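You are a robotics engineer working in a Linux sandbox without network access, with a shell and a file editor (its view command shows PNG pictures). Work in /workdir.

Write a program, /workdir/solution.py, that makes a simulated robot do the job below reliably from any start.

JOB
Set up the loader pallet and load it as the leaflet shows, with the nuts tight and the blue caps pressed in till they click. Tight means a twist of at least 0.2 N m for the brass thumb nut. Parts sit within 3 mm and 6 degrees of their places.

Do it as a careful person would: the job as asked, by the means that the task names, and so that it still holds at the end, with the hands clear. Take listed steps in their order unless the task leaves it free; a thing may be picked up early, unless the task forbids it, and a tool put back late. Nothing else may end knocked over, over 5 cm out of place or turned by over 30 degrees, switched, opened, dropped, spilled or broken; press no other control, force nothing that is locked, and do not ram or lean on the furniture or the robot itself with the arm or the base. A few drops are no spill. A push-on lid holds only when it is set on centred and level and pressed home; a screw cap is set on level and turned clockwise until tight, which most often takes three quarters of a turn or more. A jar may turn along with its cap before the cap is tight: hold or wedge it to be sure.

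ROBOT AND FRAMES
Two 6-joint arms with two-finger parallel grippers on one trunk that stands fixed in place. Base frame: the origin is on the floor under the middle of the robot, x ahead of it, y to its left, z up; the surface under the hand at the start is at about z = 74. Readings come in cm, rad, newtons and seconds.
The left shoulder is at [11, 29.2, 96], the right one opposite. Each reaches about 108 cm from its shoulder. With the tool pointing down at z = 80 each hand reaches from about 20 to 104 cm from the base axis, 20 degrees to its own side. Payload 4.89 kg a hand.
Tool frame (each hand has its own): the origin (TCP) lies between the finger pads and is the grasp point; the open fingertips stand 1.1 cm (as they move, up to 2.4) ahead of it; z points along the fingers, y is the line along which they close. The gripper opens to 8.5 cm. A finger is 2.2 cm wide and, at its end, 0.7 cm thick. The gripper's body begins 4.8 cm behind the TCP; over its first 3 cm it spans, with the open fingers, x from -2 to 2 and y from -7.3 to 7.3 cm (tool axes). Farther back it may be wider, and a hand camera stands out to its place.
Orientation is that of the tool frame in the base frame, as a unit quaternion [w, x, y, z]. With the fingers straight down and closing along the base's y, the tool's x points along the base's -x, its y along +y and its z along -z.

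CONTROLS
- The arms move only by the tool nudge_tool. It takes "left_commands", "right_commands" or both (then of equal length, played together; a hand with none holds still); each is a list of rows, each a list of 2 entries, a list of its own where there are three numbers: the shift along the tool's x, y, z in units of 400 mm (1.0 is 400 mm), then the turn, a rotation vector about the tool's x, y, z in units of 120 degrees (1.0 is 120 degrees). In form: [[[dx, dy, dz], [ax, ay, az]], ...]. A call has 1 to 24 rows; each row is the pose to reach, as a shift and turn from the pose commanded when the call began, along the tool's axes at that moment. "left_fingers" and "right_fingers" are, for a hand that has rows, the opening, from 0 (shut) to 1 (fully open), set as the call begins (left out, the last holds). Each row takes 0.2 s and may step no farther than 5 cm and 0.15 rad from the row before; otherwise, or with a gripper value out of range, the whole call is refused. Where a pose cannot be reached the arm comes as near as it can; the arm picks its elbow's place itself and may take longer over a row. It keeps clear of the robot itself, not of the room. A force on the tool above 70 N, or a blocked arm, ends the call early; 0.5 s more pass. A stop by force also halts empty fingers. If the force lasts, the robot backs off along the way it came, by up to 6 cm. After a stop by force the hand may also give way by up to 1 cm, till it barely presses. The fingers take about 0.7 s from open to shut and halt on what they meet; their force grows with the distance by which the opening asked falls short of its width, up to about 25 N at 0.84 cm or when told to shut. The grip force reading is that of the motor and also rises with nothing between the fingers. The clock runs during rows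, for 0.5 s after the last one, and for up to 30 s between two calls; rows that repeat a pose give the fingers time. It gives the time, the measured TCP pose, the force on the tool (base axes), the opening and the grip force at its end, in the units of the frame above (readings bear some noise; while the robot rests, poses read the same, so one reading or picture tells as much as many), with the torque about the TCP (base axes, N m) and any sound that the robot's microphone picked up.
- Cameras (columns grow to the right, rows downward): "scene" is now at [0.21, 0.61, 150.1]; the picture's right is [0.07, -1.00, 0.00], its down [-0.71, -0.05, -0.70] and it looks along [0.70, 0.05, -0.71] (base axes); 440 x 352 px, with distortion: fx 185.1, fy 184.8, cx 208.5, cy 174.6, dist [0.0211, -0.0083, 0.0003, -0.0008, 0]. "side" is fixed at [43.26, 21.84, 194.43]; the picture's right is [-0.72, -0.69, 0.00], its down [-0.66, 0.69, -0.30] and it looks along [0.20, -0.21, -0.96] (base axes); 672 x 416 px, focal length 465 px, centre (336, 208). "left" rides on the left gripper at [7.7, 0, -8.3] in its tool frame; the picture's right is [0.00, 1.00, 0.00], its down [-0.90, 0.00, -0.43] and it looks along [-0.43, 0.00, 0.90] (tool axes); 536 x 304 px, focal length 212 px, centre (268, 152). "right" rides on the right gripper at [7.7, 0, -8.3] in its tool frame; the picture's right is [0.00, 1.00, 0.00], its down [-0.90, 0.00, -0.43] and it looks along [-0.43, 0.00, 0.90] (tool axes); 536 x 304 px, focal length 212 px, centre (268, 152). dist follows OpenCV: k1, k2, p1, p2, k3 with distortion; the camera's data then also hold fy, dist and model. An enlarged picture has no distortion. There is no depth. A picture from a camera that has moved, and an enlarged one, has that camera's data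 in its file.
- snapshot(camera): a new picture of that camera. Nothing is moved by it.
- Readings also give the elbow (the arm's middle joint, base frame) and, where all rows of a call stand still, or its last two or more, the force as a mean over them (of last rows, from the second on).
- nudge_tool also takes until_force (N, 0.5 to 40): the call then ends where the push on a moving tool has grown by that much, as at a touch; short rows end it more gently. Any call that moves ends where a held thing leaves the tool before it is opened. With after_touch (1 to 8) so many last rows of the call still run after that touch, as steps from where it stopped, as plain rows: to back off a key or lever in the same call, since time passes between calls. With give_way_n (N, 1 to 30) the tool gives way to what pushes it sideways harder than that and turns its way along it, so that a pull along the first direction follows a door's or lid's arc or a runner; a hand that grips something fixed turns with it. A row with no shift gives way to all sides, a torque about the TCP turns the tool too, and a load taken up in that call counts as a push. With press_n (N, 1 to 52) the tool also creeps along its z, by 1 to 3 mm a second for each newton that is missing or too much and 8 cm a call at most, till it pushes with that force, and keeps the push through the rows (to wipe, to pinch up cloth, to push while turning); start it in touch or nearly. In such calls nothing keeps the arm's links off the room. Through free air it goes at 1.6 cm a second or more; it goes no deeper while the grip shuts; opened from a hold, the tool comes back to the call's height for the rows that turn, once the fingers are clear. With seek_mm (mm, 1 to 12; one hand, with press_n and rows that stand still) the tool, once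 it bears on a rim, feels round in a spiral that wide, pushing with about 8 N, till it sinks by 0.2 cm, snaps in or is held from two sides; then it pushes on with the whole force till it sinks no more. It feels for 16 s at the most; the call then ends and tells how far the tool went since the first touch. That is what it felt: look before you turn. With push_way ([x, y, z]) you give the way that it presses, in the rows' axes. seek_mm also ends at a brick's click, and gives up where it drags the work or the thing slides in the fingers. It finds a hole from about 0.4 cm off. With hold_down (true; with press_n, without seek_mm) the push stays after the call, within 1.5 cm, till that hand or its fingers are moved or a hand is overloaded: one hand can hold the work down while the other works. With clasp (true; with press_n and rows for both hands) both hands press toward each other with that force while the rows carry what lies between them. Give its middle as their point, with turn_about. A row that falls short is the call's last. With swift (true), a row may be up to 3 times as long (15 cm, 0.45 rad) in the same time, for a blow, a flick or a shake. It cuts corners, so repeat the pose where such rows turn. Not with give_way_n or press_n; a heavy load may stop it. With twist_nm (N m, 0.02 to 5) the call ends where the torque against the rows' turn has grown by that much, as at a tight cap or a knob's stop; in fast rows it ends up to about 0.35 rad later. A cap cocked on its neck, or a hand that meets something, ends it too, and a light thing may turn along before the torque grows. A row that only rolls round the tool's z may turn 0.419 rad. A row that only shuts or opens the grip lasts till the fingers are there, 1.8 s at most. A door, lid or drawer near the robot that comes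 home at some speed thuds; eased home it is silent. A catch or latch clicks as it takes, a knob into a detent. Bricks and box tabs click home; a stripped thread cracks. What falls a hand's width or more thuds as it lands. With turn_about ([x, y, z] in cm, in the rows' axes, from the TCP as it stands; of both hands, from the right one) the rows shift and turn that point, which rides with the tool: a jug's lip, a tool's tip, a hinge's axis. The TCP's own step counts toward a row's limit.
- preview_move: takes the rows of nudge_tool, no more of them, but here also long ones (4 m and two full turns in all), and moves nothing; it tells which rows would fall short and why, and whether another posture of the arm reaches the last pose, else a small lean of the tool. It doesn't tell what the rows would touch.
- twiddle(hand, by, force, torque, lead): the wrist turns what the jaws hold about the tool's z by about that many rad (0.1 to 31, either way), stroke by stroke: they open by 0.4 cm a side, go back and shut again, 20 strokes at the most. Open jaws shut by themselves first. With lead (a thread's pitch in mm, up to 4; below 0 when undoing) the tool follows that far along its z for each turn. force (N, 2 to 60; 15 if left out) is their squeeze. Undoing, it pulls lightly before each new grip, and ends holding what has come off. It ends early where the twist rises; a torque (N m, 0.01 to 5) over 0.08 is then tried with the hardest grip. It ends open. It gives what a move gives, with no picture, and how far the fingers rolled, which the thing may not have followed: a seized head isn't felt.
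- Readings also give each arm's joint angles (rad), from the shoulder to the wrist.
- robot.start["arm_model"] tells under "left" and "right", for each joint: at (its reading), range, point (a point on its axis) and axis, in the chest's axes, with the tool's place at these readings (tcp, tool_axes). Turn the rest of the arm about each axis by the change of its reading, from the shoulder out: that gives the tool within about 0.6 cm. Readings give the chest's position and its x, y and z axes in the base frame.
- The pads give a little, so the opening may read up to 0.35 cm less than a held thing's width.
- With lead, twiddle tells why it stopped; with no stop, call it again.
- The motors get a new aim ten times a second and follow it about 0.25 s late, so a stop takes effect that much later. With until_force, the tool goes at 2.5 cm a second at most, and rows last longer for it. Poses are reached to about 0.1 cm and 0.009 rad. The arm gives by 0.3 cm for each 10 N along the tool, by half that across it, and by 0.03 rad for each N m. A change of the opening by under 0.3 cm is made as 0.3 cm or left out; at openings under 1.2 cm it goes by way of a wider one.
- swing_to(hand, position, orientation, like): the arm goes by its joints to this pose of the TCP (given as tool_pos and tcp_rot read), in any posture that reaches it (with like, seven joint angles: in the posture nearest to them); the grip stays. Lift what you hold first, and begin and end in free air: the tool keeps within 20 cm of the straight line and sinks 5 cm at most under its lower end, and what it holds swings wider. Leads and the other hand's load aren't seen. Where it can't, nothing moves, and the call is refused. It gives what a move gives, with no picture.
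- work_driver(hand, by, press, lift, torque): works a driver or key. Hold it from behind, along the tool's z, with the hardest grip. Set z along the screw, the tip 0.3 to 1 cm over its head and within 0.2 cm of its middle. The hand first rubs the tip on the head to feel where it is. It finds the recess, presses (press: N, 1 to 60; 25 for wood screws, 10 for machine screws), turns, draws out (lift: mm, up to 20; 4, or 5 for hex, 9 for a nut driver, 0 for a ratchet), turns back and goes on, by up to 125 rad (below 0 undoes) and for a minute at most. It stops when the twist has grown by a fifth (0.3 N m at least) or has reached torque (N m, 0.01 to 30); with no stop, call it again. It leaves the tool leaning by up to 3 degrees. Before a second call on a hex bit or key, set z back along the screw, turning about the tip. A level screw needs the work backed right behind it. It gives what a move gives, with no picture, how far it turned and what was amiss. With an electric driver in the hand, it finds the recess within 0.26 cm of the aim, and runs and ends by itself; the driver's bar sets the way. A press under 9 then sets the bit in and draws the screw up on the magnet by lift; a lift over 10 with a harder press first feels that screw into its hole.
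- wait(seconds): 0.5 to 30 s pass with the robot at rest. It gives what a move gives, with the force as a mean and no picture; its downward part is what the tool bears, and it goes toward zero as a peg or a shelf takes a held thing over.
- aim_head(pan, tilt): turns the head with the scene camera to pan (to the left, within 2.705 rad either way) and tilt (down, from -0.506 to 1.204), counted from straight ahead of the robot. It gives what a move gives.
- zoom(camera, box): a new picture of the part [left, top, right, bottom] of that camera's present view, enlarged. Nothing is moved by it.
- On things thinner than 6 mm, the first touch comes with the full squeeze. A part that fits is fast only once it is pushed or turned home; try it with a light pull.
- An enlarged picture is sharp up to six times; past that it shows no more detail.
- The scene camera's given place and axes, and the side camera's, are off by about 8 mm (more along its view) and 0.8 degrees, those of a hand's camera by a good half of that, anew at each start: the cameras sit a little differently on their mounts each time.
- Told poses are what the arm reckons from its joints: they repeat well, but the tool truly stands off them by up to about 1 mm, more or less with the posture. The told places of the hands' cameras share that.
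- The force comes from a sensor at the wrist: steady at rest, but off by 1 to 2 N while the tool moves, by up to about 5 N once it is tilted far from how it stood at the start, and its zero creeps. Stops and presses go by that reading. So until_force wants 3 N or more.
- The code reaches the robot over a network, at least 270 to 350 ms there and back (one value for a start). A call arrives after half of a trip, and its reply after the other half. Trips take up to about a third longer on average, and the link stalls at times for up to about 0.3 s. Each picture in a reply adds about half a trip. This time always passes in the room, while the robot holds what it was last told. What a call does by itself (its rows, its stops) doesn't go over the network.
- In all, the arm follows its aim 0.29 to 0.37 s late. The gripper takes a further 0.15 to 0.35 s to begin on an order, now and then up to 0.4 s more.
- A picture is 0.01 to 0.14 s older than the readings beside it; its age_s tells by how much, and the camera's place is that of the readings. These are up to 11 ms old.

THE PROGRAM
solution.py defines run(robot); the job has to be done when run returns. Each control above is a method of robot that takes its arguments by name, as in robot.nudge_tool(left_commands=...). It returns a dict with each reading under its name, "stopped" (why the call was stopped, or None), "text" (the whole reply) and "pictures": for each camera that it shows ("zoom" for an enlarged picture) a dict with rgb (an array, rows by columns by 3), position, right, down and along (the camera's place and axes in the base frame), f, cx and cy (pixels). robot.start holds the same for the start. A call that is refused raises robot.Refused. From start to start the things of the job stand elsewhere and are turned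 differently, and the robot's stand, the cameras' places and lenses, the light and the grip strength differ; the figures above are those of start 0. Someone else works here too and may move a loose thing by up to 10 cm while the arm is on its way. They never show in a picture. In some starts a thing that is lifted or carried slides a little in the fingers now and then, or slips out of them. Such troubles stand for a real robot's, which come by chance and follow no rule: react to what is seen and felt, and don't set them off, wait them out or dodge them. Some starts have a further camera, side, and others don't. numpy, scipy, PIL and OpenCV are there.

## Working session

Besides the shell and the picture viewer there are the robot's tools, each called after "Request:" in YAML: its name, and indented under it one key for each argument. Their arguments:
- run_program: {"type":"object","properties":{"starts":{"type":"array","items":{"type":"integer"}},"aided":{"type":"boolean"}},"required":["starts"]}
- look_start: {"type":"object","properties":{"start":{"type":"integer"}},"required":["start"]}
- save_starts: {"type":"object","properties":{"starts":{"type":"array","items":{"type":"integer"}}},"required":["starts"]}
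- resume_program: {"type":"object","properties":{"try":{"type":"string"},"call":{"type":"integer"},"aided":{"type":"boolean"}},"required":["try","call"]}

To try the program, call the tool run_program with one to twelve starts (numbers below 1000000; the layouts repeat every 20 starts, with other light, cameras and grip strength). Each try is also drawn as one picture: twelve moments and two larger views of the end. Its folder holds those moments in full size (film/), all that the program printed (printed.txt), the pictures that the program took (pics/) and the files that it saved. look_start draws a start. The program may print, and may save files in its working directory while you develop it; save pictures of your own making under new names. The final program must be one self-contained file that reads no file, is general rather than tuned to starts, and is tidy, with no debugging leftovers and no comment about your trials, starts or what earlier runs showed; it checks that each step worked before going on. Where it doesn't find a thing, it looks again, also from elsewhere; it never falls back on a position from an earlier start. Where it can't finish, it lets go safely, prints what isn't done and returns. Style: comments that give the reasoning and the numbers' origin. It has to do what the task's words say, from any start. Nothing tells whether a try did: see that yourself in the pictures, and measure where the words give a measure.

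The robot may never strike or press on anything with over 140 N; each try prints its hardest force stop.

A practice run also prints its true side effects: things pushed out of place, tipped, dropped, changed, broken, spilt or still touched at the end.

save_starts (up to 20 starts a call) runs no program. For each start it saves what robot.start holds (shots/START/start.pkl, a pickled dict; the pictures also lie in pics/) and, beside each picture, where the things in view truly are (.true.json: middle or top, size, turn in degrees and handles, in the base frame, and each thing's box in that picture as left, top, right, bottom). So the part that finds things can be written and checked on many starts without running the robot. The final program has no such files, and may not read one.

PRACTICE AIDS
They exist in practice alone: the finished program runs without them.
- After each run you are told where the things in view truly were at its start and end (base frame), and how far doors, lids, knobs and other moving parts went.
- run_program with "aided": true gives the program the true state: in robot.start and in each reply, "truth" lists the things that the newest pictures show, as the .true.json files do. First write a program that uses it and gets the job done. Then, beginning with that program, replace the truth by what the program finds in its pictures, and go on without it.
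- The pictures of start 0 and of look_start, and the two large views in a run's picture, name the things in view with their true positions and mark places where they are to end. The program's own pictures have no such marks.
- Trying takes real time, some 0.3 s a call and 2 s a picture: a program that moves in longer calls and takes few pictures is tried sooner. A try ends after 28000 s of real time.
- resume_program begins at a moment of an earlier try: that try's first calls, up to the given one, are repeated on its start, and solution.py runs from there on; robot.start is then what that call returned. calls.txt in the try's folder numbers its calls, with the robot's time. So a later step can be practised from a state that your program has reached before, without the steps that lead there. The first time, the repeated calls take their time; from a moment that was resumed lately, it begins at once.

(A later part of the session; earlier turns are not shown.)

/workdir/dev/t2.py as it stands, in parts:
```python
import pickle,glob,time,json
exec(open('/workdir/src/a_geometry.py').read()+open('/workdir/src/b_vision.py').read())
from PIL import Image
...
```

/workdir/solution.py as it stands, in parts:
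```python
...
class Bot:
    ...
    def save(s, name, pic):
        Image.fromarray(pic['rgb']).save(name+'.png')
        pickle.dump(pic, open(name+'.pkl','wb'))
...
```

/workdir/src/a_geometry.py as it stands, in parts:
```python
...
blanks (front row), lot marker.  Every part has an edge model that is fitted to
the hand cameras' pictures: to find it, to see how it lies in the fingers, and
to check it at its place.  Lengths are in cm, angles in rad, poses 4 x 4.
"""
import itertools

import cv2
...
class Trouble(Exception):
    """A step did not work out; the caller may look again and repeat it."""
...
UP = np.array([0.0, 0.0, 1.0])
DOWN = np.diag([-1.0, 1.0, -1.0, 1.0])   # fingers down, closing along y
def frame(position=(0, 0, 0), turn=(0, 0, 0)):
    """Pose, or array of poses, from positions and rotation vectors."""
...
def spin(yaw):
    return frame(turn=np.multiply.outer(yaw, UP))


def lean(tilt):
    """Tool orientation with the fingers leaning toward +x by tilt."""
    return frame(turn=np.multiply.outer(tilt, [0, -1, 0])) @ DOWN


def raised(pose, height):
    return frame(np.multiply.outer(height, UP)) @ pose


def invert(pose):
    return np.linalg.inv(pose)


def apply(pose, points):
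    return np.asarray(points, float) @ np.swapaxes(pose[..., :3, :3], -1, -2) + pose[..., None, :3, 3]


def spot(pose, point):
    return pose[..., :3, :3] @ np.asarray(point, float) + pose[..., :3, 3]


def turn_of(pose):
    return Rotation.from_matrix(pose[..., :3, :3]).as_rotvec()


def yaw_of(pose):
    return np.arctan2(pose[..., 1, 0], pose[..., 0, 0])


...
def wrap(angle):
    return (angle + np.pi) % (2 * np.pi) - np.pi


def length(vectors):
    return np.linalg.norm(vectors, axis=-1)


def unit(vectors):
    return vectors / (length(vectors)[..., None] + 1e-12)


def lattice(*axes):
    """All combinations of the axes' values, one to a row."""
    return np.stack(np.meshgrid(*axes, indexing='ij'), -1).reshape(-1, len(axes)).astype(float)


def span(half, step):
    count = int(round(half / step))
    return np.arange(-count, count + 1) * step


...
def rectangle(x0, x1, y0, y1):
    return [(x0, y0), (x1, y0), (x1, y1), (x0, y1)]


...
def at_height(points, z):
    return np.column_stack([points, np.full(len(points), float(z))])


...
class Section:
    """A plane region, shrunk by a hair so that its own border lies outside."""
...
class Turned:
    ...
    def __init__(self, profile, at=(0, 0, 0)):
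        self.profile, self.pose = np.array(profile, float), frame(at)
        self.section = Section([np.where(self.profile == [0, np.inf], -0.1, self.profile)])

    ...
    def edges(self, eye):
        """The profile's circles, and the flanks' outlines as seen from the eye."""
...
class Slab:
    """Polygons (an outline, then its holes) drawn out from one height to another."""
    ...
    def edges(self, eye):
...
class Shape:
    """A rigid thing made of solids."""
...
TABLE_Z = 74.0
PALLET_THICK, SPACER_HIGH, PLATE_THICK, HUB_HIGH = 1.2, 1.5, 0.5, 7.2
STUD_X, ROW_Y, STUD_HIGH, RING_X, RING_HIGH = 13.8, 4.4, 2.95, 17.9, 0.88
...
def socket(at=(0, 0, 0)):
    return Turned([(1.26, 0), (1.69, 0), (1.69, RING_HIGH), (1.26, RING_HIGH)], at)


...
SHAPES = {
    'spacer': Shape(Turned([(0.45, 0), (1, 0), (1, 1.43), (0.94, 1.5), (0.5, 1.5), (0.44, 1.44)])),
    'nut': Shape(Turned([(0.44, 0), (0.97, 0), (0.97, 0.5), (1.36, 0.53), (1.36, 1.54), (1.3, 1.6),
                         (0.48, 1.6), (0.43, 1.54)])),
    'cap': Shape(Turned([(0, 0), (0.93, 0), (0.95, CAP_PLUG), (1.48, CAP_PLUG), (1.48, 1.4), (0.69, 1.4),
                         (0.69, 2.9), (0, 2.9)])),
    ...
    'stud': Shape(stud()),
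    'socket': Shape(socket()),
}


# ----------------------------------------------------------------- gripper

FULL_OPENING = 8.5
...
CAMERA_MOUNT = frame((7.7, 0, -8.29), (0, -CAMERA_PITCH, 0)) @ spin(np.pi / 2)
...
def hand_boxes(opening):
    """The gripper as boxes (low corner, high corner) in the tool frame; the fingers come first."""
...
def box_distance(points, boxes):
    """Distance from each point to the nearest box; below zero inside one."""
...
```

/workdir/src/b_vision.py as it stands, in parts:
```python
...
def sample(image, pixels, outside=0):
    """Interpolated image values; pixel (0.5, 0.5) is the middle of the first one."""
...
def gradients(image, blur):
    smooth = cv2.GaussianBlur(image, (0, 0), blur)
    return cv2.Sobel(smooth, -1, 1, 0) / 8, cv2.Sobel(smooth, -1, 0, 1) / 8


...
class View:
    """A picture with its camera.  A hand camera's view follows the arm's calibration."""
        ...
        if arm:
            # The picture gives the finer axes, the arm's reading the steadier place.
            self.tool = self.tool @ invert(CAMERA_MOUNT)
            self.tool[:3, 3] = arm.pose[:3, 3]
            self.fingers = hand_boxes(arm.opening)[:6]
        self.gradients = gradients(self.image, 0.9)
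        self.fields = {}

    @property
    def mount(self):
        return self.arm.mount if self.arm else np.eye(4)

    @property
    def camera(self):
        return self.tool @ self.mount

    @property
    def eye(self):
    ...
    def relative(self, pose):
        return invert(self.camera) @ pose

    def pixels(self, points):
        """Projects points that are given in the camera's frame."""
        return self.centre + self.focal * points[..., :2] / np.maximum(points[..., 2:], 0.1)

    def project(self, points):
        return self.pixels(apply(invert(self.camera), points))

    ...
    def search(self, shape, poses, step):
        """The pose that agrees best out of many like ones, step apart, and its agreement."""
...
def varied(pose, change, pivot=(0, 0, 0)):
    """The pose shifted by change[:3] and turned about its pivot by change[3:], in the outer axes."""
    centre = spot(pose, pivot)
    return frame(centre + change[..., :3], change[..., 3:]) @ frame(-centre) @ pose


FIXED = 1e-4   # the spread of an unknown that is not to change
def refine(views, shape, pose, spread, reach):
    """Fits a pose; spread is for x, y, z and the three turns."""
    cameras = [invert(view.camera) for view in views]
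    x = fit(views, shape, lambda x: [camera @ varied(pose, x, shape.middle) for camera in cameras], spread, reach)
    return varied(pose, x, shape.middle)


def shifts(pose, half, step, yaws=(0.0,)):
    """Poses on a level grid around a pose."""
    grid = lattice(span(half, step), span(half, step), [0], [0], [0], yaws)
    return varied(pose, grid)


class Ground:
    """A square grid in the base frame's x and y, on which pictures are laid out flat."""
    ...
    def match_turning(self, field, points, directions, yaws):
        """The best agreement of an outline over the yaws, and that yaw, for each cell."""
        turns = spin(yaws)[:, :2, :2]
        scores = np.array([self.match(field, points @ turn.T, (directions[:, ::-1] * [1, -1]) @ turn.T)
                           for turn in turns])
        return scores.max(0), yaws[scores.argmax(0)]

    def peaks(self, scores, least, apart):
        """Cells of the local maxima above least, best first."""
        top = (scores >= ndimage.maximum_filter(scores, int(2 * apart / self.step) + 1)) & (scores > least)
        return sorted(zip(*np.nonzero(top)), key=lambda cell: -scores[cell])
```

View /tmp/a.png

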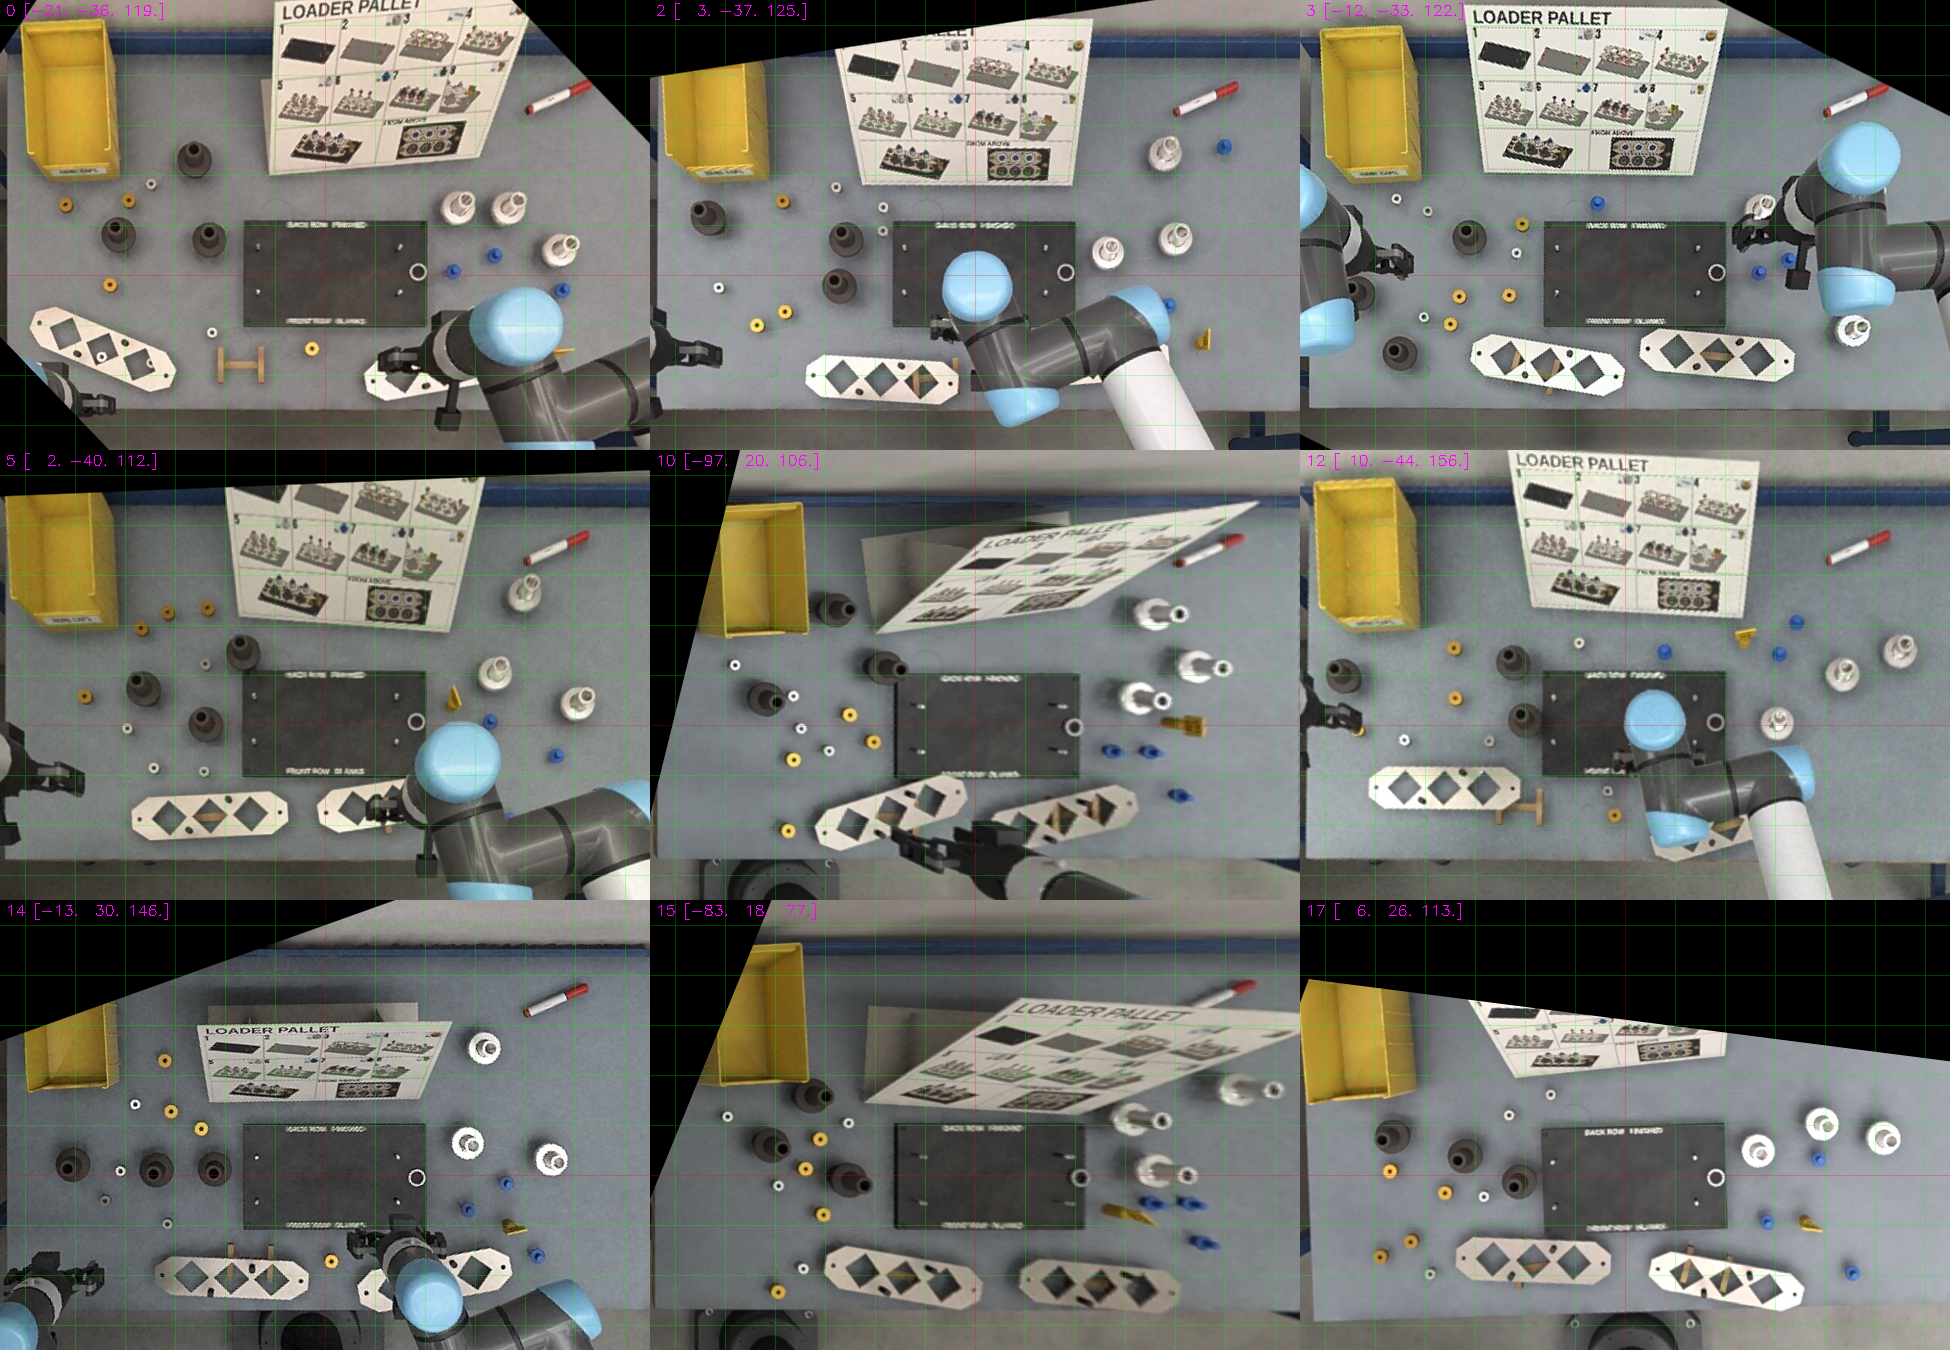

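```bash
cd /workdir/src; python3 - <<'E'
s=open('a_geometry.py').read()
s=s.replace("""    'socket': Shape(socket()),
""","""    'socket': Shape(socket()),
    # An A3 sheet that leans back on a stand; the origin is the middle of its lower edge.
    'leaflet': Shape(Slab([rectangle(-21.1, 21.1, 0, 29.7)], -0.2, 0, 1.0, frame(turn=(np.radians(58.5), 0, 0)))),
    'bin': Shape(Slab([rectangle(-7.4, 7.4, -11.4, 11.4)], 0, 12.5, 1.0)),
""")
s=s.replace("""        self.section = Section([np.where(self.profile == [0, np.inf], -0.1, self.profile)])""",
"""        solid_core = np.outer(self.profile[:, 0] == 0, [0.1, 0])   # the axis is no border
        self.section = Section([self.profile - solid_core])""")
open('a_geometry.py','w').write(s)
E
cat > c_motion.py <<'E'
# -------------------------------------------------------------------- arms

ROLL_LIMIT = 2.9      # the last joint ends at 3.05
ROW_SHIFT, ROW_TURN, ROW_ROLL, ROWS = 4.4, 0.14, 0.4, 24   # just inside what nudge_tool takes
ROOMY = 2.5           # more clearance than this counts for nothing


def box_clearance(poses, boxes, points, under):
    """For each pose, the gap between the boxes and those points that are not well under them."""
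    gaps, inverses = np.full(len(poses), ROOMY), invert(poses)
    for box in boxes:
        corners = apply(poses, lattice(*np.transpose(box)))
        lowest = corners[..., 2].min(1) - under
        low, high = corners.min((0, 1)) - ROOMY, corners.max((0, 1)) + ROOMY
        low[2] = lowest.min()
        near = points[np.all((points > low) & (points < high), 1)]
        if len(near):
            distances = box_distance(apply(inverses, near), [box])
            gaps = np.minimum(gaps, np.where(near[:, 2] > lowest[:, None], distances, ROOMY).min(1))
        gaps[lowest < TABLE_Z] = -1
    return gaps


def straight(start, goal, shift=ROW_SHIFT):
    """Rows from one pose to another, without the first."""
    change = np.r_[goal[:3, 3] - start[:3, 3], turn_of(goal @ invert(start))]
    count = int(max(length(change[:3]) / shift, length(change[3:]) / ROW_TURN)) + 1
    return varied(start, np.outer(np.arange(1, count + 1) / count, change))


class Arm:
    """One arm: its reach, its moves and its camera."""

    def __init__(self, robot, name):
        self.robot, self.name, self.side = robot, name, 1 if name == 'left' else -1
        self.mount = CAMERA_MOUNT
        self.held, self.hold = None, None   # the thing in the fingers and its pose in the tool frame
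        self.read(robot.start)
        self.aim, self.sightings = self.pose, 1

        model, chest = robot.start['arm_model'][name], np.array(robot.start['chest position'])
        points, axes, tcp = np.array(model['point']), np.array(model['axis']), np.array(model['tcp'])
        self.shoulder = points[0] + chest
        self.upper, self.fore = (length(np.cross(points[a] - points[b], axes[1])) for a, b in ((3, 1), (4, 3)))
        self.offset = (points[5] - points[0]) @ axes[1]
        self.link, self.hand = np.abs(axes[5:] @ (tcp - points[5]))

    def read(self, reply):
        w, x, y, z = reply[self.name + '_tcp_rot']
        self.pose = frame(reply[self.name + '_tool_pos'], Rotation.from_quat([x, y, z, w]).as_rotvec())
        self.opening = min(reply[self.name + '_width'], FULL_OPENING)
        self.force = np.array(reply[self.name + '_force'])
        self.twist = reply[self.name + '_moment'][2]
        return reply

    def posture(self, poses):
        """For tool poses: the reach to spare, the last joint's angle, the arm's heading and points on the wrist."""
        along = poses[..., :3, 2]
        wrist = poses[..., :3, 3] - self.hand * along
        out = wrist - self.shoulder
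        radius = np.maximum(length(out[..., :2]), abs(self.offset) + 1)
        heading = np.arctan2(out[..., 1], out[..., 0]) - np.arcsin(self.offset / radius)
        across = spin(heading)[..., :3, 1]
        link = unit(np.cross(along, across))
        knee = wrist - self.link * link
        forearm_end = knee - self.offset * across
        # 0.4 cm short of straight keeps the elbow bent by 0.2 rad.
        spare = self.upper + self.fore - 0.4 - length(forearm_end - self.shoulder)
        roll = np.arctan2((np.cross(link, poses[..., :3, 0]) * along).sum(-1), -(link * poses[..., :3, 0]).sum(-1))
        return spare, roll, heading, np.stack([wrist, knee, forearm_end], -2)

    def reaches(self, poses):
        spare, roll, _, _ = self.posture(poses)
        return (spare > 0) & (np.abs(roll) < ROLL_LIMIT)

    def drawn_in(self, poses):
        """The poses, moved toward the shoulder where they lie out of reach."""
        poses = poses.copy()
        for _ in range(3):
            spare, _, heading, _ = self.posture(poses)
            poses[..., :3, 3] += np.minimum(spare - 0.05, 0)[..., None] * spin(heading)[..., :3, 0]
        return poses

    def clearance(self, poses, opening, points, under=0.12):
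        """For each pose, the gap between the points and the gripper or the wrist."""
        gaps = box_clearance(poses, hand_boxes(opening), points, under)
        joints = self.posture(poses)[3]
        tall = points[points[:, 2] > joints[..., 2].min() - 10]
        if len(tall):
            gaps = np.minimum(gaps, cKDTree(tall).query(joints)[0].min(-1) - 7)   # the housings' radius
        return np.minimum(gaps, joints[..., 2].min(-1) - 7 - TABLE_Z)

    def sweep(self, start, goal):
        """Rows between two poses that turn the way round which the last joint allows."""
        yaws, leans = [], []
        for pose in (start, goal):
            axis = np.cross(UP, -pose[:3, 2])
            leans.append(unit(axis) * np.arccos(np.clip(-pose[2, 2], -1, 1)))
            _, roll, heading, _ = self.posture(pose)
            yaws.append(heading + roll + wrap(yaw_of(frame(turn=-leans[-1]) @ pose @ DOWN) - heading - roll))
        turn = np.hypot(yaws[1] - yaws[0], 1.2 * length(leans[1] - leans[0]))
        count = int(max(length(goal[:3, 3] - start[:3, 3]) / ROW_SHIFT, turn / ROW_TURN)) + 1
        position, yaw, tilt = (np.linspace(*ends, count + 1)[1:] for ends in ((start[:3, 3], goal[:3, 3]), yaws, leans))
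        return frame(position, tilt) @ spin(yaw) @ DOWN

    def send(self, poses, opening=None, **options):
        """One call of nudge_tool.  Rows count from the commanded pose, so that is kept track of."""
        steps = invert(self.aim) @ np.array(poses)
        rows = np.stack([steps[:, :3, 3] / 40, turn_of(steps) / np.radians(120)], 1).tolist()
        if opening is not None:
            options[self.name + '_fingers'] = float(np.clip(opening / FULL_OPENING, 0, 1))
        reply = self.read(self.robot.nudge_tool(**{self.name + '_commands': rows}, **options))
        self.aim = poses[-1]
        if reply['stopped'] or 'press_n' in options:
            self.aim, self.sightings = self.pose, 1
        return reply

    def follow(self, poses, opening=None):
        """Moves through free air, with the corner rows as they are given."""
        rows = np.concatenate([straight(a, b, 4.9) if np.ptp([a, b], axis=0)[:3, 3].max() > 2.8 else [b]
                               for a, b in zip([self.aim, *poses], poses)])
        for part in np.array_split(rows, (len(rows) - 1) // ROWS + 1):
            reply = self.send(part, opening)
            if reply['stopped']:
                raise Trouble(f'the {self.name} arm was stopped: {reply["stopped"]}')
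        # A reading lies up to 0.1 cm off the commanded pose, a new way at each
        # place.  Their running mean mends what a stop left unknown.
        error = np.r_[self.pose[:3, 3] - self.aim[:3, 3], turn_of(self.pose @ invert(self.aim))]
        self.sightings = 1 if length(error[:3]) > 0.4 else min(self.sightings + 1, 6)
        self.aim = varied(self.aim, error / self.sightings)
        return length(error[:3]) < 0.4

    def glide(self, goal, opening=None, shift=ROW_SHIFT):
        for _ in range(3):
            if self.follow(straight(self.aim, goal, shift), opening):
                return
        raise Trouble(f'the {self.name} arm does not get to its pose')

    def feel(self, depth, force):
        """Goes straight down by depth or to a touch; tells whether it touched."""
        rows = straight(self.aim, raised(self.aim, -depth), max(0.3, depth / (ROWS - 1)))
        return bool(self.send(rows, until_force=force)['stopped'])

    def grip(self, opening):
        """Sets the fingers; a row that stands still lasts till they are there."""
        return self.send([self.aim] * 2, opening)

    def view(self, target=None, zoom=1.0):
        """A picture from the hand's camera, enlarged about a point."""
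        if zoom <= 1:
            return View(self.robot.snapshot(camera=self.name)['pictures'][self.name], self)
        picture = self.robot.start['pictures'][self.name]
        size, point = np.array(picture['rgb'].shape[1::-1]), spot(invert(self.pose @ self.mount), target)
        middle = np.clip(size / 2 + picture['f'] * point[:2] / point[2], size / zoom / 2, size - size / zoom / 2)
        box = np.round(np.r_[middle - size / zoom / 2, middle + size / zoom / 2]).astype(int).tolist()
        return View(self.robot.zoom(camera=self.name, box=box)['pictures']['zoom'], self)


E
cat > d_scene.py <<'E'
# ------------------------------------------------------------------- scene

class Thing:
    def __init__(self, kind, pose, placed=False):
        self.kind, self.shape, self.pose, self.placed = kind, SHAPES[kind], pose, placed
        self.detail = 0.0    # pixels to a cm in the view that gave the pose

    @property
    def points(self):
        return apply(self.pose, self.shape.skin)

    @property
    def middle(self):
        return spot(self.pose, self.shape.middle)


def tints(colours):
    """Warmth (red over blue) and greenness, as logarithms: the same at any exposure."""
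    r, g, b = np.moveaxis(np.log(colours + 6.0), -1, 0)
    return np.stack([r - b, g - (r + b) / 2], -1)


def find_pallet(view):
    """The dark plate with the ring on its right, anywhere that both arms can work; or None."""
    ground, z = Ground((25, -60), (125, 60), 0.4), TABLE_Z + PALLET_THICK
    slab = SHAPES['pallet'].solids[0]
    field = ground.field(view, z, 0.5, np.ones(view.image.shape[:2], np.float32))
    scores, yaws = ground.match_turning(field, slab.rim, slab.rim_directions, span(0.72, 0.04) - np.pi / 2)
    for cell in ground.peaks(scores, 0.45, 2):
        pose = frame((*ground.points[cell], z), yaws[cell] * UP)
        inner, outer = (np.median(sample(view.image, view.project(apply(pose, at_height(slab.rim * k, 0)))))
                        for k in (0.7, 1.25))
        if inner < 0.7 * outer:    # the leaflet has much the same outline, but is white
            return refine([view], SHAPES['pallet'], pose, [1, 1, FIXED, FIXED, FIXED, 0.05], 0.8)
    return None


def find_furniture(view, pallet):
    """The leaflet, which stands behind the pallet, and the yellow bin beside it."""
    def best(view, kind, nominal, half, yaws):
        pose, _ = view.search(SHAPES[kind], shifts(pallet @ frame(nominal), half, 1.0, yaws), 1.0)
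        return Thing(kind, refine([view], SHAPES[kind], pose, [1, 1, FIXED, FIXED, FIXED, 0.05], 1.0), True)

    warmth = tints(view.image)[..., 0]
    yellow = view.repainted(200.0 * (warmth > np.median(warmth) + 0.7))
    return [best(view, 'leaflet', (0, 22, -PALLET_THICK), 20, span(0.27, 0.045)),
            best(yellow, 'bin', (-45, 28, -PALLET_THICK), 20, span(0.2, 0.1))]


class Bench:
    """What is known to stand on the table."""

    def __init__(self, pallet, furniture):
        self.pallet, self.furniture, self.things = Thing('pallet', pallet, True), furniture, []

    def at(self, x, y, z):
        return spot(self.pallet.pose, (x, y, z))

    def obstacles(self, without=()):
        things = [thing for thing in [self.pallet, *self.furniture, *self.things] if thing not in without]
        return np.vstack([thing.points for thing in things])

    def ceiling(self):
        """A height that clears every part, also a hub or blank that has not been seen yet."""
        return max([TABLE_Z + 7.3] + [thing.points[:, 2].max() for thing in self.things]) + 1.7


E
python3 - <<'E'
s=open('b_vision.py').read()
s=s.replace("""    @property
    def mount(self):""","""    def repainted(self, grey):
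        \"\"\"The same view with a grey picture in place of its own.\"\"\"
        other = copy.copy(self)
        other.image = np.dstack([grey] * 3).astype(np.float32)
        other.gradients, other.fields = gradients(other.image, 0.9), {}
        return other

    @property
    def mount(self):""")
open('b_vision.py','w').write(s)
s=open('a_geometry.py').read()
s=s.replace("import itertools\n","import copy\n")
open('a_geometry.py','w').write(s)
E
cat > e_job.py <<'E'
# --------------------------------------------------------------------- job

class Job:
    def __init__(self, robot):
        self.robot = robot
        self.arms = [Arm(robot, 'left'), Arm(robot, 'right')]
        self.bench = None

    # ---- getting about

    def parking(self, arm):
        return frame((42, 56 * arm.side, 108)) @ DOWN

    def park(self, arm):
        if length(arm.aim[:3, 3] - self.parking(arm)[:3, 3]) > 1:
            self.travel(arm, self.parking(arm))

    def aloft(self, arm, pose, opening, extra=0.0):
        """The pose, raised till the fingers and their load clear all parts."""
        lowest = apply(pose, np.vstack([lattice(*box.T) for box in hand_boxes(opening)]))[:, 2].min()
        if arm.held:
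            lowest = min(lowest, apply(pose @ arm.hold, arm.held.shape.skin)[:, 2].min())
        return arm.drawn_in(raised(pose, max(0, self.bench.ceiling() + extra - lowest)))

    def travel(self, arm, goal, opening=None):
        """Up, across and down to a pose; round the front of the leaflet and the bin if need be."""
        for other in self.arms:
            if other is not arm and length(goal[:3, 3] - self.parking(arm)[:3, 3]) > 1:
                self.park(other)
        width = max(arm.opening, opening or 0)
        furniture = np.vstack([thing.points for thing in self.bench.furniture])

        def gaps(poses):
            gap = arm.clearance(poses, width, furniture, 1.5)
            if arm.held:
                box = [(arm.held.shape.low, arm.held.shape.high)]
                gap = np.minimum(gap, box_clearance(poses @ arm.hold, box, furniture, 1.5))
            return gap

        ends = [self.aloft(arm, pose, width) for pose in (arm.aim, goal)]
        wanted = min(2.0, gaps(np.array(ends)).min() - 0.1)
        front = -self.bench.pallet.pose[:3, 1]
        detours = lattice([0, 8, 18], [0, 8, 18], [0, 8, 20])
        best, best_gap = None, -np.inf
        for out, back, extra in sorted(detours, key=lambda d: d[0] + d[1] + 2 * d[2]):
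            vias = [self.aloft(arm, frame(away * front) @ end, width, extra) for away, end in zip((out, back), ends)]
            across = arm.drawn_in(np.concatenate([straight(ends[0], vias[0])[:None if out + extra else 0],
                                                  arm.sweep(*vias),
                                                  straight(vias[1], ends[1])[:None if back + extra else 0]]))
            gap = gaps(across).min() if np.all(np.abs(arm.posture(across)[1]) < ROLL_LIMIT + 0.1) else -9
            if gap > best_gap:
                best, best_gap = across, gap
            if gap >= wanted:
                break
        if best_gap < min(wanted, 0.3):
            raise Trouble(f'no free way for the {arm.name} arm')
        # The arm lags 0.3 s, so each corner is held for a row lest it be cut.
        rise = [*straight(arm.aim, ends[0], 3.5), ends[0]] if ends[0][2, 3] > arm.aim[2, 3] + 0.2 else []
        fall = [ends[1], *straight(ends[1], goal, 3.0)] if ends[1][2, 3] > goal[2, 3] + 0.2 else []
        if not arm.follow(np.array([*rise, *best, *fall]), opening):
            arm.glide(goal)

    # ---- looking

    def viewpoint(self, arm, target, distance, roll=None, slant=0.0):
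        """A pose from which the arm's camera sees the target, and its cost.

        The target lies 0.24 rad above the line of sight, amid the part of the
        picture that the fingers leave free.
        """
        yaws, tilts = lattice(span(np.pi, np.pi / 12)[1:], np.radians([-22, -11, 0, 11, 22, 34])).T
        poses = spin(yaws) @ lean(tilts)
        poses[:, :3, 3] = target - spot(poses @ CAMERA_MOUNT, distance * unit(np.array([0, -0.24, 1])))
        poses = poses[arm.reaches(poses) & (poses[:, 2, 3] > self.bench.ceiling() + 2.5)]
        if not len(poses):
            return None, np.inf
        furniture = np.vstack([thing.points for thing in self.bench.furniture])
        spare, rolls, _, _ = arm.posture(poses)
        slants = np.arccos(unit((poses @ CAMERA_MOUNT)[:, :3, 3] - target)[:, 2])
        turning = 0.1 * np.abs(rolls - arm.posture(arm.aim)[1]) if roll is None else np.abs(rolls - roll)
        costs = np.abs(slants - slant) + turning + 0.1 * np.maximum(2 - spare, 0)
        costs[arm.clearance(poses, FULL_OPENING, furniture, 2.0) < 2.4] = np.inf
        return poses[costs.argmin()], costs.min()

    def nearer_arm(self, point):
        return self.arms[0 if point[1] > 0 else 1]

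    def find_bench(self):
        """Clears the head camera's view, and finds the pallet and the furniture in it."""
        for arm in self.arms:
            # The hands start above everything on the table.
            high = raised(arm.aim, max(0, 108 - arm.aim[2, 3]))
            arm.follow(np.concatenate([straight(arm.aim, high), arm.sweep(high, self.parking(arm))]), FULL_OPENING)
        width, height = self.robot.start['pictures']['scene']['rgb'].shape[1::-1]
        for pan, tilt, zoom in ((0, 0.76, 1.6), (0.2, 0.85, 1.3), (-0.2, 0.7, 1.3)):
            self.robot.aim_head(pan=pan, tilt=tilt)
            box = np.outer([1 - 1 / zoom, 1 + 1 / zoom], [width / 2, height / 2]).ravel().astype(int).tolist()
            view = View(self.robot.zoom(camera='scene', box=box)['pictures']['zoom'])
            pallet = find_pallet(view)
            if pallet is not None:
                self.bench = Bench(pallet, find_furniture(view, pallet))
                return
        raise Trouble('the pallet is not to be seen')

    def calibration_views(self, arm):
        end = self.bench.at(-arm.side * STUD_X + 1, 0, 2)
        views = []
        for roll, slant in ((0, 0.5), (1.2, 0.0), (2.6, 0.4), (-1.0, 0.2), (-2.4, 0.0)):
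            pose, cost = self.viewpoint(arm, end, 23, roll, slant)
            if np.isfinite(cost):
                self.travel(arm, pose, FULL_OPENING)
                views += [arm.view(end, 2)] + ([arm.view()] if abs(roll) > 2 or not roll else [])
        middle = self.bench.at(arm.side * 3, 0, 2)
        pose, cost = self.viewpoint(arm, middle, 26)
        if np.isfinite(cost):
            self.travel(arm, pose, FULL_OPENING)
            views += [arm.view(middle, 1.3)]
        return views

    def survey_views(self, arm, spots):
        for x, y in spots:
            target = self.bench.at(x, y, 0)
            pose, cost = self.viewpoint(arm, target, 36)
            if np.isfinite(cost):
                self.travel(arm, pose, FULL_OPENING)
                yield arm.view()
                yield arm.view(target, 2)


def run(robot):
    job = Job(robot)
    job.find_bench()
    for arm in job.arms:
        job.calibration_views(arm)
        s = -arm.side
        list(job.survey_views(arm, [(0, 12 * s), (23 * s, 12 * s), (46 * s, 12 * s), (46 * s, -12 * s), (23 * s, -12 * s)]))
E
cat > ../dev/tail.py <<'E'


# ======== development hooks ========
import pickle as _pk, sys as _sys, time as _time, traceback as _tb
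_n = [0]
_oi = View.__init__
def _vi(self, picture, arm=None):
    _oi(self, picture, arm)
    f = _sys._getframe(1)
    while f.f_code.co_name in ('view', '<listcomp>'): f = f.f_back
    self.tag = '%03d_%s' % (_n[0], f.f_code.co_name); _n[0] += 1
    d = dict(picture); d['png'] = cv2.imencode('.png', d.pop('rgb'))[1]
    if arm: d.update(arm=arm.name, pose=arm.pose, opening=arm.opening, mount=arm.mount, held=arm.held and arm.held.kind, hold=arm.hold)
    _pk.dump(d, open('v%s.pkl' % self.tag, 'wb'))
View.__init__ = _vi
_log = open('moves.txt', 'w')
_os = Arm.send
def _send(self, poses, opening=None, **o):
    r = _os(self, poses, opening, **o)
    f = _sys._getframe(1); names = []
    while f and len(names) < 3 and f.f_code.co_name != 'run': names.append(f.f_code.co_name); f = f.f_back
    _log.write('%.1f %s %s rows %d op %s %s -> %s err %s roll %.2f F %s Mz %.2f w %.2f %s %s\n' % (r['t'], self.name[0], '<'.join(names), len(poses), opening, o or '', np.round(self.pose[:3, 3], 2).tolist(), np.round(self.pose[:3, 3] - poses[-1][:3, 3], 2).tolist(), self.posture(self.pose)[1], self.force.tolist(), self.twist, self.opening, (r['stopped'] or '')[:140], ' | '.join(l[:200] for l in r['text'].split('\n') if not l.startswith(('left', 'right', 't:', 'chest', 'head ', 'stopped')))))
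    _log.flush(); _t[0] = r['t']
    return r
_t = [0]
Arm.send = _send
E
cat > ../dev/mk.sh <<'E'
#!/bin/bash
cd /workdir; cat src/[a-z]_*.py > main.py
if [ "$1" = final ]; then cp main.py solution.py; else cat main.py dev/tail.py $1 > solution.py; fi
python3 -m py_compile solution.py
E
chmod +x ../dev/mk.sh; ../dev/mk.sh; cat > ../dev/lib.py <<'E'
import pickle,glob,time,json,os,sys
exec(open('/workdir/main.py').read())
from PIL import Image
np.set_printoptions(suppress=True,precision=2,linewidth=220)
class FakeRobot:
    def __init__(s,n): s.start=pickle.load(open(f'/workdir/shots/{n%20}/start.pkl','rb'))
def load(f,arms):
    d=pickle.load(open(f,'rb')); d['rgb']=cv2.imdecode(d['png'],1); arm=None
    if 'arm' in d:
        arm=arms[d['arm']=='right']; arm.pose=d['pose']; arm.opening=d['opening']
    v=View(d,arm); v.d=d; v.tag=os.path.basename(f)[1:-4]; return v
def overlay(v,items,scale=1,rot=True):
    im=cv2.resize(v.image.clip(0,255).astype(np.uint8),None,fx=scale,fy=scale,interpolation=cv2.INTER_CUBIC)
    for k,(kind,pose,*col) in enumerate(items):
        rel=v.relative(pose); p,d,_=v.edges(SHAPES[kind],rel)
        for x,y in (v.pixels(apply(rel,p))*scale).astype(int): im[y,x]=col[0] if col else (0,255,0)
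    return np.ascontiguousarray(im[::-1,::-1] if rot and v.arm else im)
def mont(ims,cols,out='/tmp/a.png',labels=None):
    H=max(i.shape[0] for i in ims); W=max(i.shape[1] for i in ims); m=np.zeros((H*((len(ims)-1)//cols+1),W*cols,3),np.uint8)
    for k,i in enumerate(ims):
        y,x=k//cols*H,k%cols*W; m[y:y+i.shape[0],x:x+i.shape[1]]=i
        if labels: cv2.putText(m,str(labels[k]),(x+3,y+12),0,0.42,(255,0,255))
    Image.fromarray(m).save(out)
def truth(s): return json.load(open(f'/workdir/shots/{s%20}/pics/000_scene.true.json'))['things']
E
cd ../dev; cat > t3.py <<'E'
from lib import *
ims=[]
for s in range(20):
    r=FakeRobot(s); a=[Arm(r,'left'),Arm(r,'right')]
    if s<2:
        for x in a: print(x.upper,x.fore,x.offset,x.link,x.hand,x.posture(x.pose)[:3], r.start[x.name+'_joint angles'])
    v=View(r.start['pictures']['scene']); t=time.time(); P=find_pallet(v)
    if P is None: print(s,'none'); continue
    F=find_furniture(v,P); print(s,P[:2,3],[ (spot(invert(P),f.pose[:3,3])[:2],round(np.degrees(yaw_of(invert(P)@f.pose)))) for f in F],time.time()-t)
    ims.append(overlay(v,[('pallet',P)]+[(f.kind,f.pose) for f in F])[30:260])
mont(ims,4)
E
python3 t3.py
```

```text
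42.49786519131794 39.20347830174207 -13.400778999999998 10.002757999999996 24.208009 (np.float64(36.786180498861135), np.float64(-0.374589248151295), np.float64(0.3745877836521188)) [-0.374, -0.129, 0.0, 1.993, 1.862, 1.571, -0.374]
42.501412909822186 39.19625368478055 13.399682 10.001138999999998 24.196930000000002 (np.float64(19.903814108339986), np.float64(-0.39664095903022395), np.float64(0.39464095969689006)) [0.394, 0.248, 0.0, 1.442, 1.689, 1.571, 0.396]
0 [77.99  0.9 ] [(array([ 9.58, 22.37]), 3), (array([-47.71,  32.25]), 4)] 1.5864231586456299
42.50135384889037 39.202792171722926 -13.400413999999998 10.003950000000001 24.201110000000003 (np.float64(30.41476051228252), np.float64(-0.2747389100069147), np.float64(0.27473891000691475)) [-0.276, 0.091, 0.0, 1.799, 1.89, 1.571, -0.276]
42.499945151215435 39.20097767404645 13.405248 10.002683999999997 24.203549000000002 (np.float64(22.723710351499513), np.float64(-0.2915008337001442), np.float64(0.2915008337001441)) [0.291, 0.133, 0.0, 1.545, 1.677, 1.571, 0.293]
1 [67.27 -3.85] [(array([ 4.75, 20.46]), 1), (array([-49.86,  32.17]), 7)] 1.6387240886688232
2 [71.14 -3.37] [(array([-1.51, 18.44]), -1), (array([-47.39,  30.77]), 4)] 1.5721197128295898
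3 [62.38 -4.14] [(array([-7.18, 22.65]), 2), (array([-50.35,  31.96]), 0)] 1.311514139175415
4 [62.62 -1.89] [(array([-1.85, 20.22]), 2), (array([-49.67,  31.88]), 7)] 1.3008153438568115
5 [78.09  0.67] [(array([ 3.82, 23.91]), -5), (array([-49.69,  33.11]), 1)] 1.3539927005767822
6 [78.04 -4.61] [(array([ 2.93, 19.06]), 2), (array([-48.52,  32.22]), 5)] 1.4229025840759277
7 [ 68.57 -15.49] [(array([-0.54, 25.92]), 4), (array([-49.26,  32.23]), 4)] 1.460634469985962
8 [76.77 -9.94] [(array([-0.35, 22.39]), -1), (array([-50.01,  30.75]), 7)] 1.5067100524902344
9 [ 60.71 -10.33] [(array([ 6.94, 20.17]), 2), (array([-48.34,  29.05]), 6)] 1.3415460586547852
10 [69.67 -3.67] [(array([ 0.65, 20.21]), 5), (array([-50.68,  34.54]), 2)] 1.3812241554260254
11 [61.99 -3.55] [(array([ 1.46, 20.65]), 3), (array([-48.36,  32.86]), 13)] 1.451537847518921
12 [66.56 -9.35] [(array([ 3.11, 22.9 ]), -4), (array([-46.79,  31.54]), 4)] 1.463456392288208
13 [69.01  1.37] [(array([ 6.57, 23.94]), 3), (array([-51.23,  32.53]), 1)] 1.1929869651794434
14 [55.83 -0.54] [(array([-1.89, 15.78]), 3), (array([-48.26,  29.72]), 9)] 1.2870771884918213
15 [78.49 -8.4 ] [(array([-1.55, 13.45]), -3), (array([-48.58,  30.13]), 4)] 1.5333809852600098
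16 [ 58.15 -13.27] [(array([13.12, 19.54]), 0), (array([-49.4 ,  31.24]), 11)] 1.4605765342712402
17 [74.08 -4.64] [(array([-1.09, 25.78]), 9), (array([-47.89,  28.99]), -13)] 1.5686008930206299
18 [63.47  1.33] [(array([11.14, 21.36]), 3), (array([-49.8 ,  32.14]), 7)] 1.585749864578247
19 [63.14 -4.96] [(array([-5.34, 23.11]), -3), (array([-49.7 ,  32.02]), 1)] 1.4256722927093506
```

View /tmp/a.png

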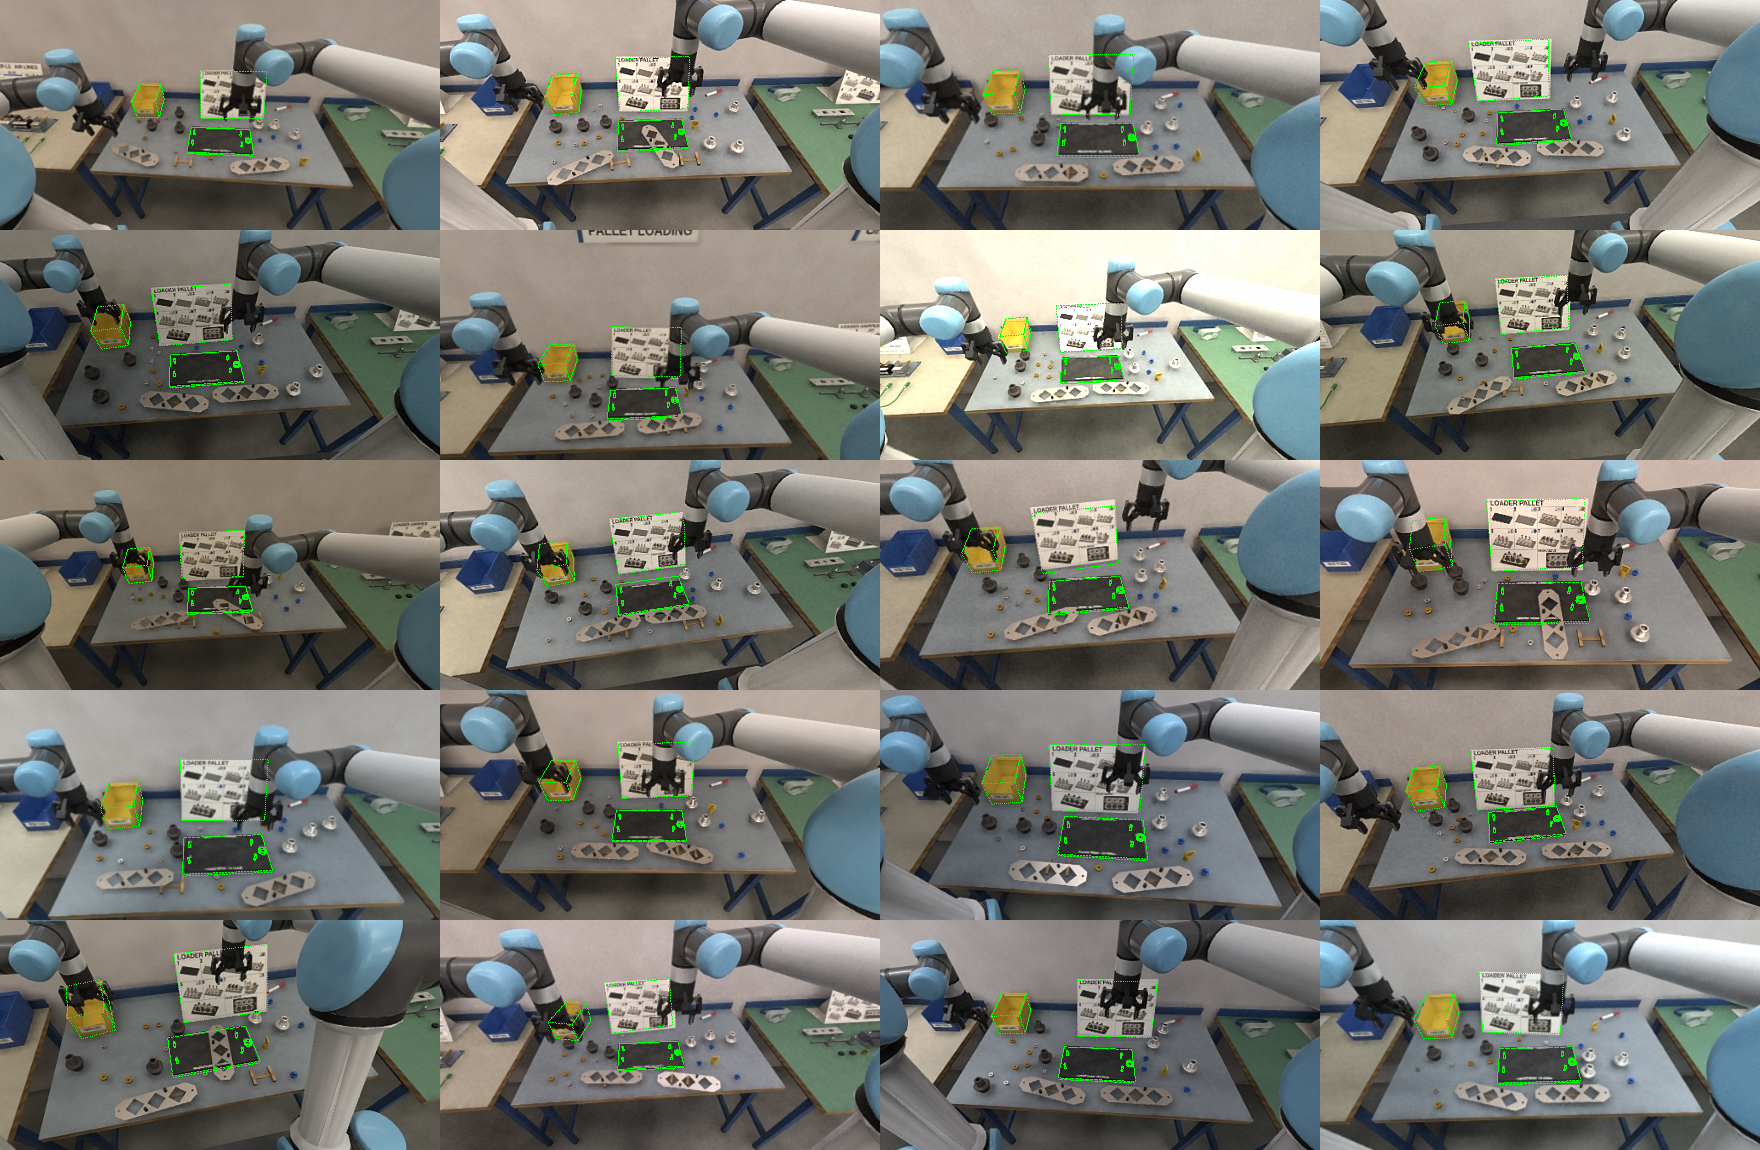

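Request:
run_program:
  starts: [0,15]

```text
start 0: the program ran to its end; ended at 100 s after 67 calls; force stops 0; side effects: none; picture: runs/012_start0/film.png
truly, at the start (base frame, cm): plate spacer middle [62.2, 45.6, 74.8], turned 7.0 degrees; plate spacer middle [67.1, 23.7, 74.8], turned 174.0 degrees; plate spacer middle [96.5, 35.9, 74.8], turned 52.0 degrees; plate spacer middle [61.1, 35.8, 74.7], turned 92.0 degrees; pocket plate middle [63.8, 45.5, 76.0], turned -113.0 degrees; pocket plate middle [59.9, -21.7, 76.5], turned -80.0 degrees; cast blank middle [84.8, 24.3, 77.7], turned -99.0 degrees; finished hub middle [91.1, -24.2, 77.6], turned -26.0 degrees; cast blank middle [100.3, 27.2, 77.7], turned -14.0 degrees; finished hub middle [91.0, -34.0, 77.6], turned 81.0 degrees; cast blank middle [85.7, 42.0, 77.7], turned -91.0 degrees; finished hub middle [82.9, -44.1, 77.6], turned 92.0 degrees; yellow lot marker middle [63.0, -43.7, 76.9], turned 95.0 degrees; brass thumb nut middle [93.2, 40.3, 74.8], turned -87.0 degrees; brass thumb nut middle [63.9, 3.9, 74.8], turned 88.0 degrees; brass thumb nut middle [92.3, 52.8, 74.8], turned 81.0 degrees
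truly, at the end (base frame, cm): plate spacer middle [62.2, 45.6, 74.8], turned 7.0 degrees; plate spacer middle [67.1, 23.7, 74.8], turned 174.0 degrees; plate spacer middle [96.5, 35.9, 74.8], turned 52.0 degrees; plate spacer middle [61.1, 35.8, 74.7], turned 92.0 degrees; pocket plate middle [63.8, 45.5, 76.0], turned -113.0 degrees; pocket plate middle [59.9, -21.7, 76.5], turned -80.0 degrees; cast blank middle [84.8, 24.3, 77.7], turned -99.0 degrees; finished hub middle [91.1, -24.2, 77.6], turned -26.0 degrees; cast blank middle [100.3, 27.2, 77.7], turned -14.0 degrees; finished hub middle [91.0, -34.0, 77.6], turned 81.0 degrees; cast blank middle [85.7, 42.0, 77.7], turned -91.0 degrees; finished hub middle [82.9, -44.1, 77.6], turned 92.0 degrees; yellow lot marker middle [63.0, -43.7, 76.9], turned 95.0 degrees; brass thumb nut middle [93.2, 40.3, 74.8], turned -87.0 degrees; brass thumb nut middle [63.9, 3.9, 74.8], turned 88.0 degrees; brass thumb nut middle [92.3, 52.8, 74.8], turned 81.0 degrees

start 15: the program ran to its end; ended at 101 s after 67 calls; force stops 0; side effects: none; picture: runs/012_start15/film.png
truly, at the start (base frame, cm): plate spacer middle [90.9, 41.0, 74.8], turned -96.0 degrees; plate spacer middle [89.6, 17.4, 74.8], turned 166.0 degrees; plate spacer middle [77.3, 31.0, 74.8], turned 119.0 degrees; plate spacer middle [61.0, 26.2, 74.8], turned -51.0 degrees; pocket plate middle [59.4, 7.0, 76.5], turned -100.0 degrees; pocket plate middle [57.9, -30.9, 76.5], turned -95.0 degrees; cast blank middle [78.8, 18.6, 77.7], turned 8.0 degrees; finished hub middle [90.5, -34.8, 77.6], turned -77.0 degrees; cast blank middle [95.0, 25.6, 77.7], turned -77.0 degrees; finished hub middle [80.7, -39.3, 77.6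], turned -1.0 degrees; cast blank middle [85.5, 33.4, 77.7], turned -90.0 degrees; finished hub middle [96.1, -54.7, 77.6], turned 108.0 degrees; yellow lot marker middle [72.3, -34.6, 76.9], turned 51.0 degrees; brass thumb nut middle [71.6, 22.3, 74.8], turned 160.0 degrees; brass thumb nut middle [56.4, 31.1, 74.8], turned 56.0 degrees; brass thumb nut middle [86.4, 22.9, 74.8], turned -86.0 degrees
truly, at the end (base frame, cm): plate spacer middle [90.9, 41.0, 74.8], turned -96.0 degrees; plate spacer middle [89.6, 17.4, 74.8], turned 166.0 degrees; plate spacer middle [77.3, 31.0, 74.8], turned 119.0 degrees; plate spacer middle [61.0, 26.2, 74.8], turned -51.0 degrees; pocket plate middle [59.4, 7.0, 76.5], turned -100.0 degrees; pocket plate middle [57.9, -30.9, 76.5], turned -95.0 degrees; cast blank middle [78.8, 18.6, 77.7], turned 8.0 degrees; finished hub middle [90.5, -34.8, 77.6], turned -77.0 degrees; cast blank middle [95.0, 25.6, 77.7], turned -77.0 degrees; finished hub middle [80.7, -39.3, 77.6], turned -1.0 degrees; cast blank middle [85.5, 33.4, 77.7], turned -90.0 degrees; finished hub middle [96.1, -54.7, 77.6], turned 108.0 degrees; yellow lot marker middle [72.3, -34.6, 76.9], turned 51.0 degrees; brass thumb nut middle [71.6, 22.3, 74.8], turned 160.0 degrees; brass thumb nut middle [56.4, 31.1, 74.8], turned 56.0 degrees; brass thumb nut middle [86.4, 22.9, 74.8], turned -86.0 degrees
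```

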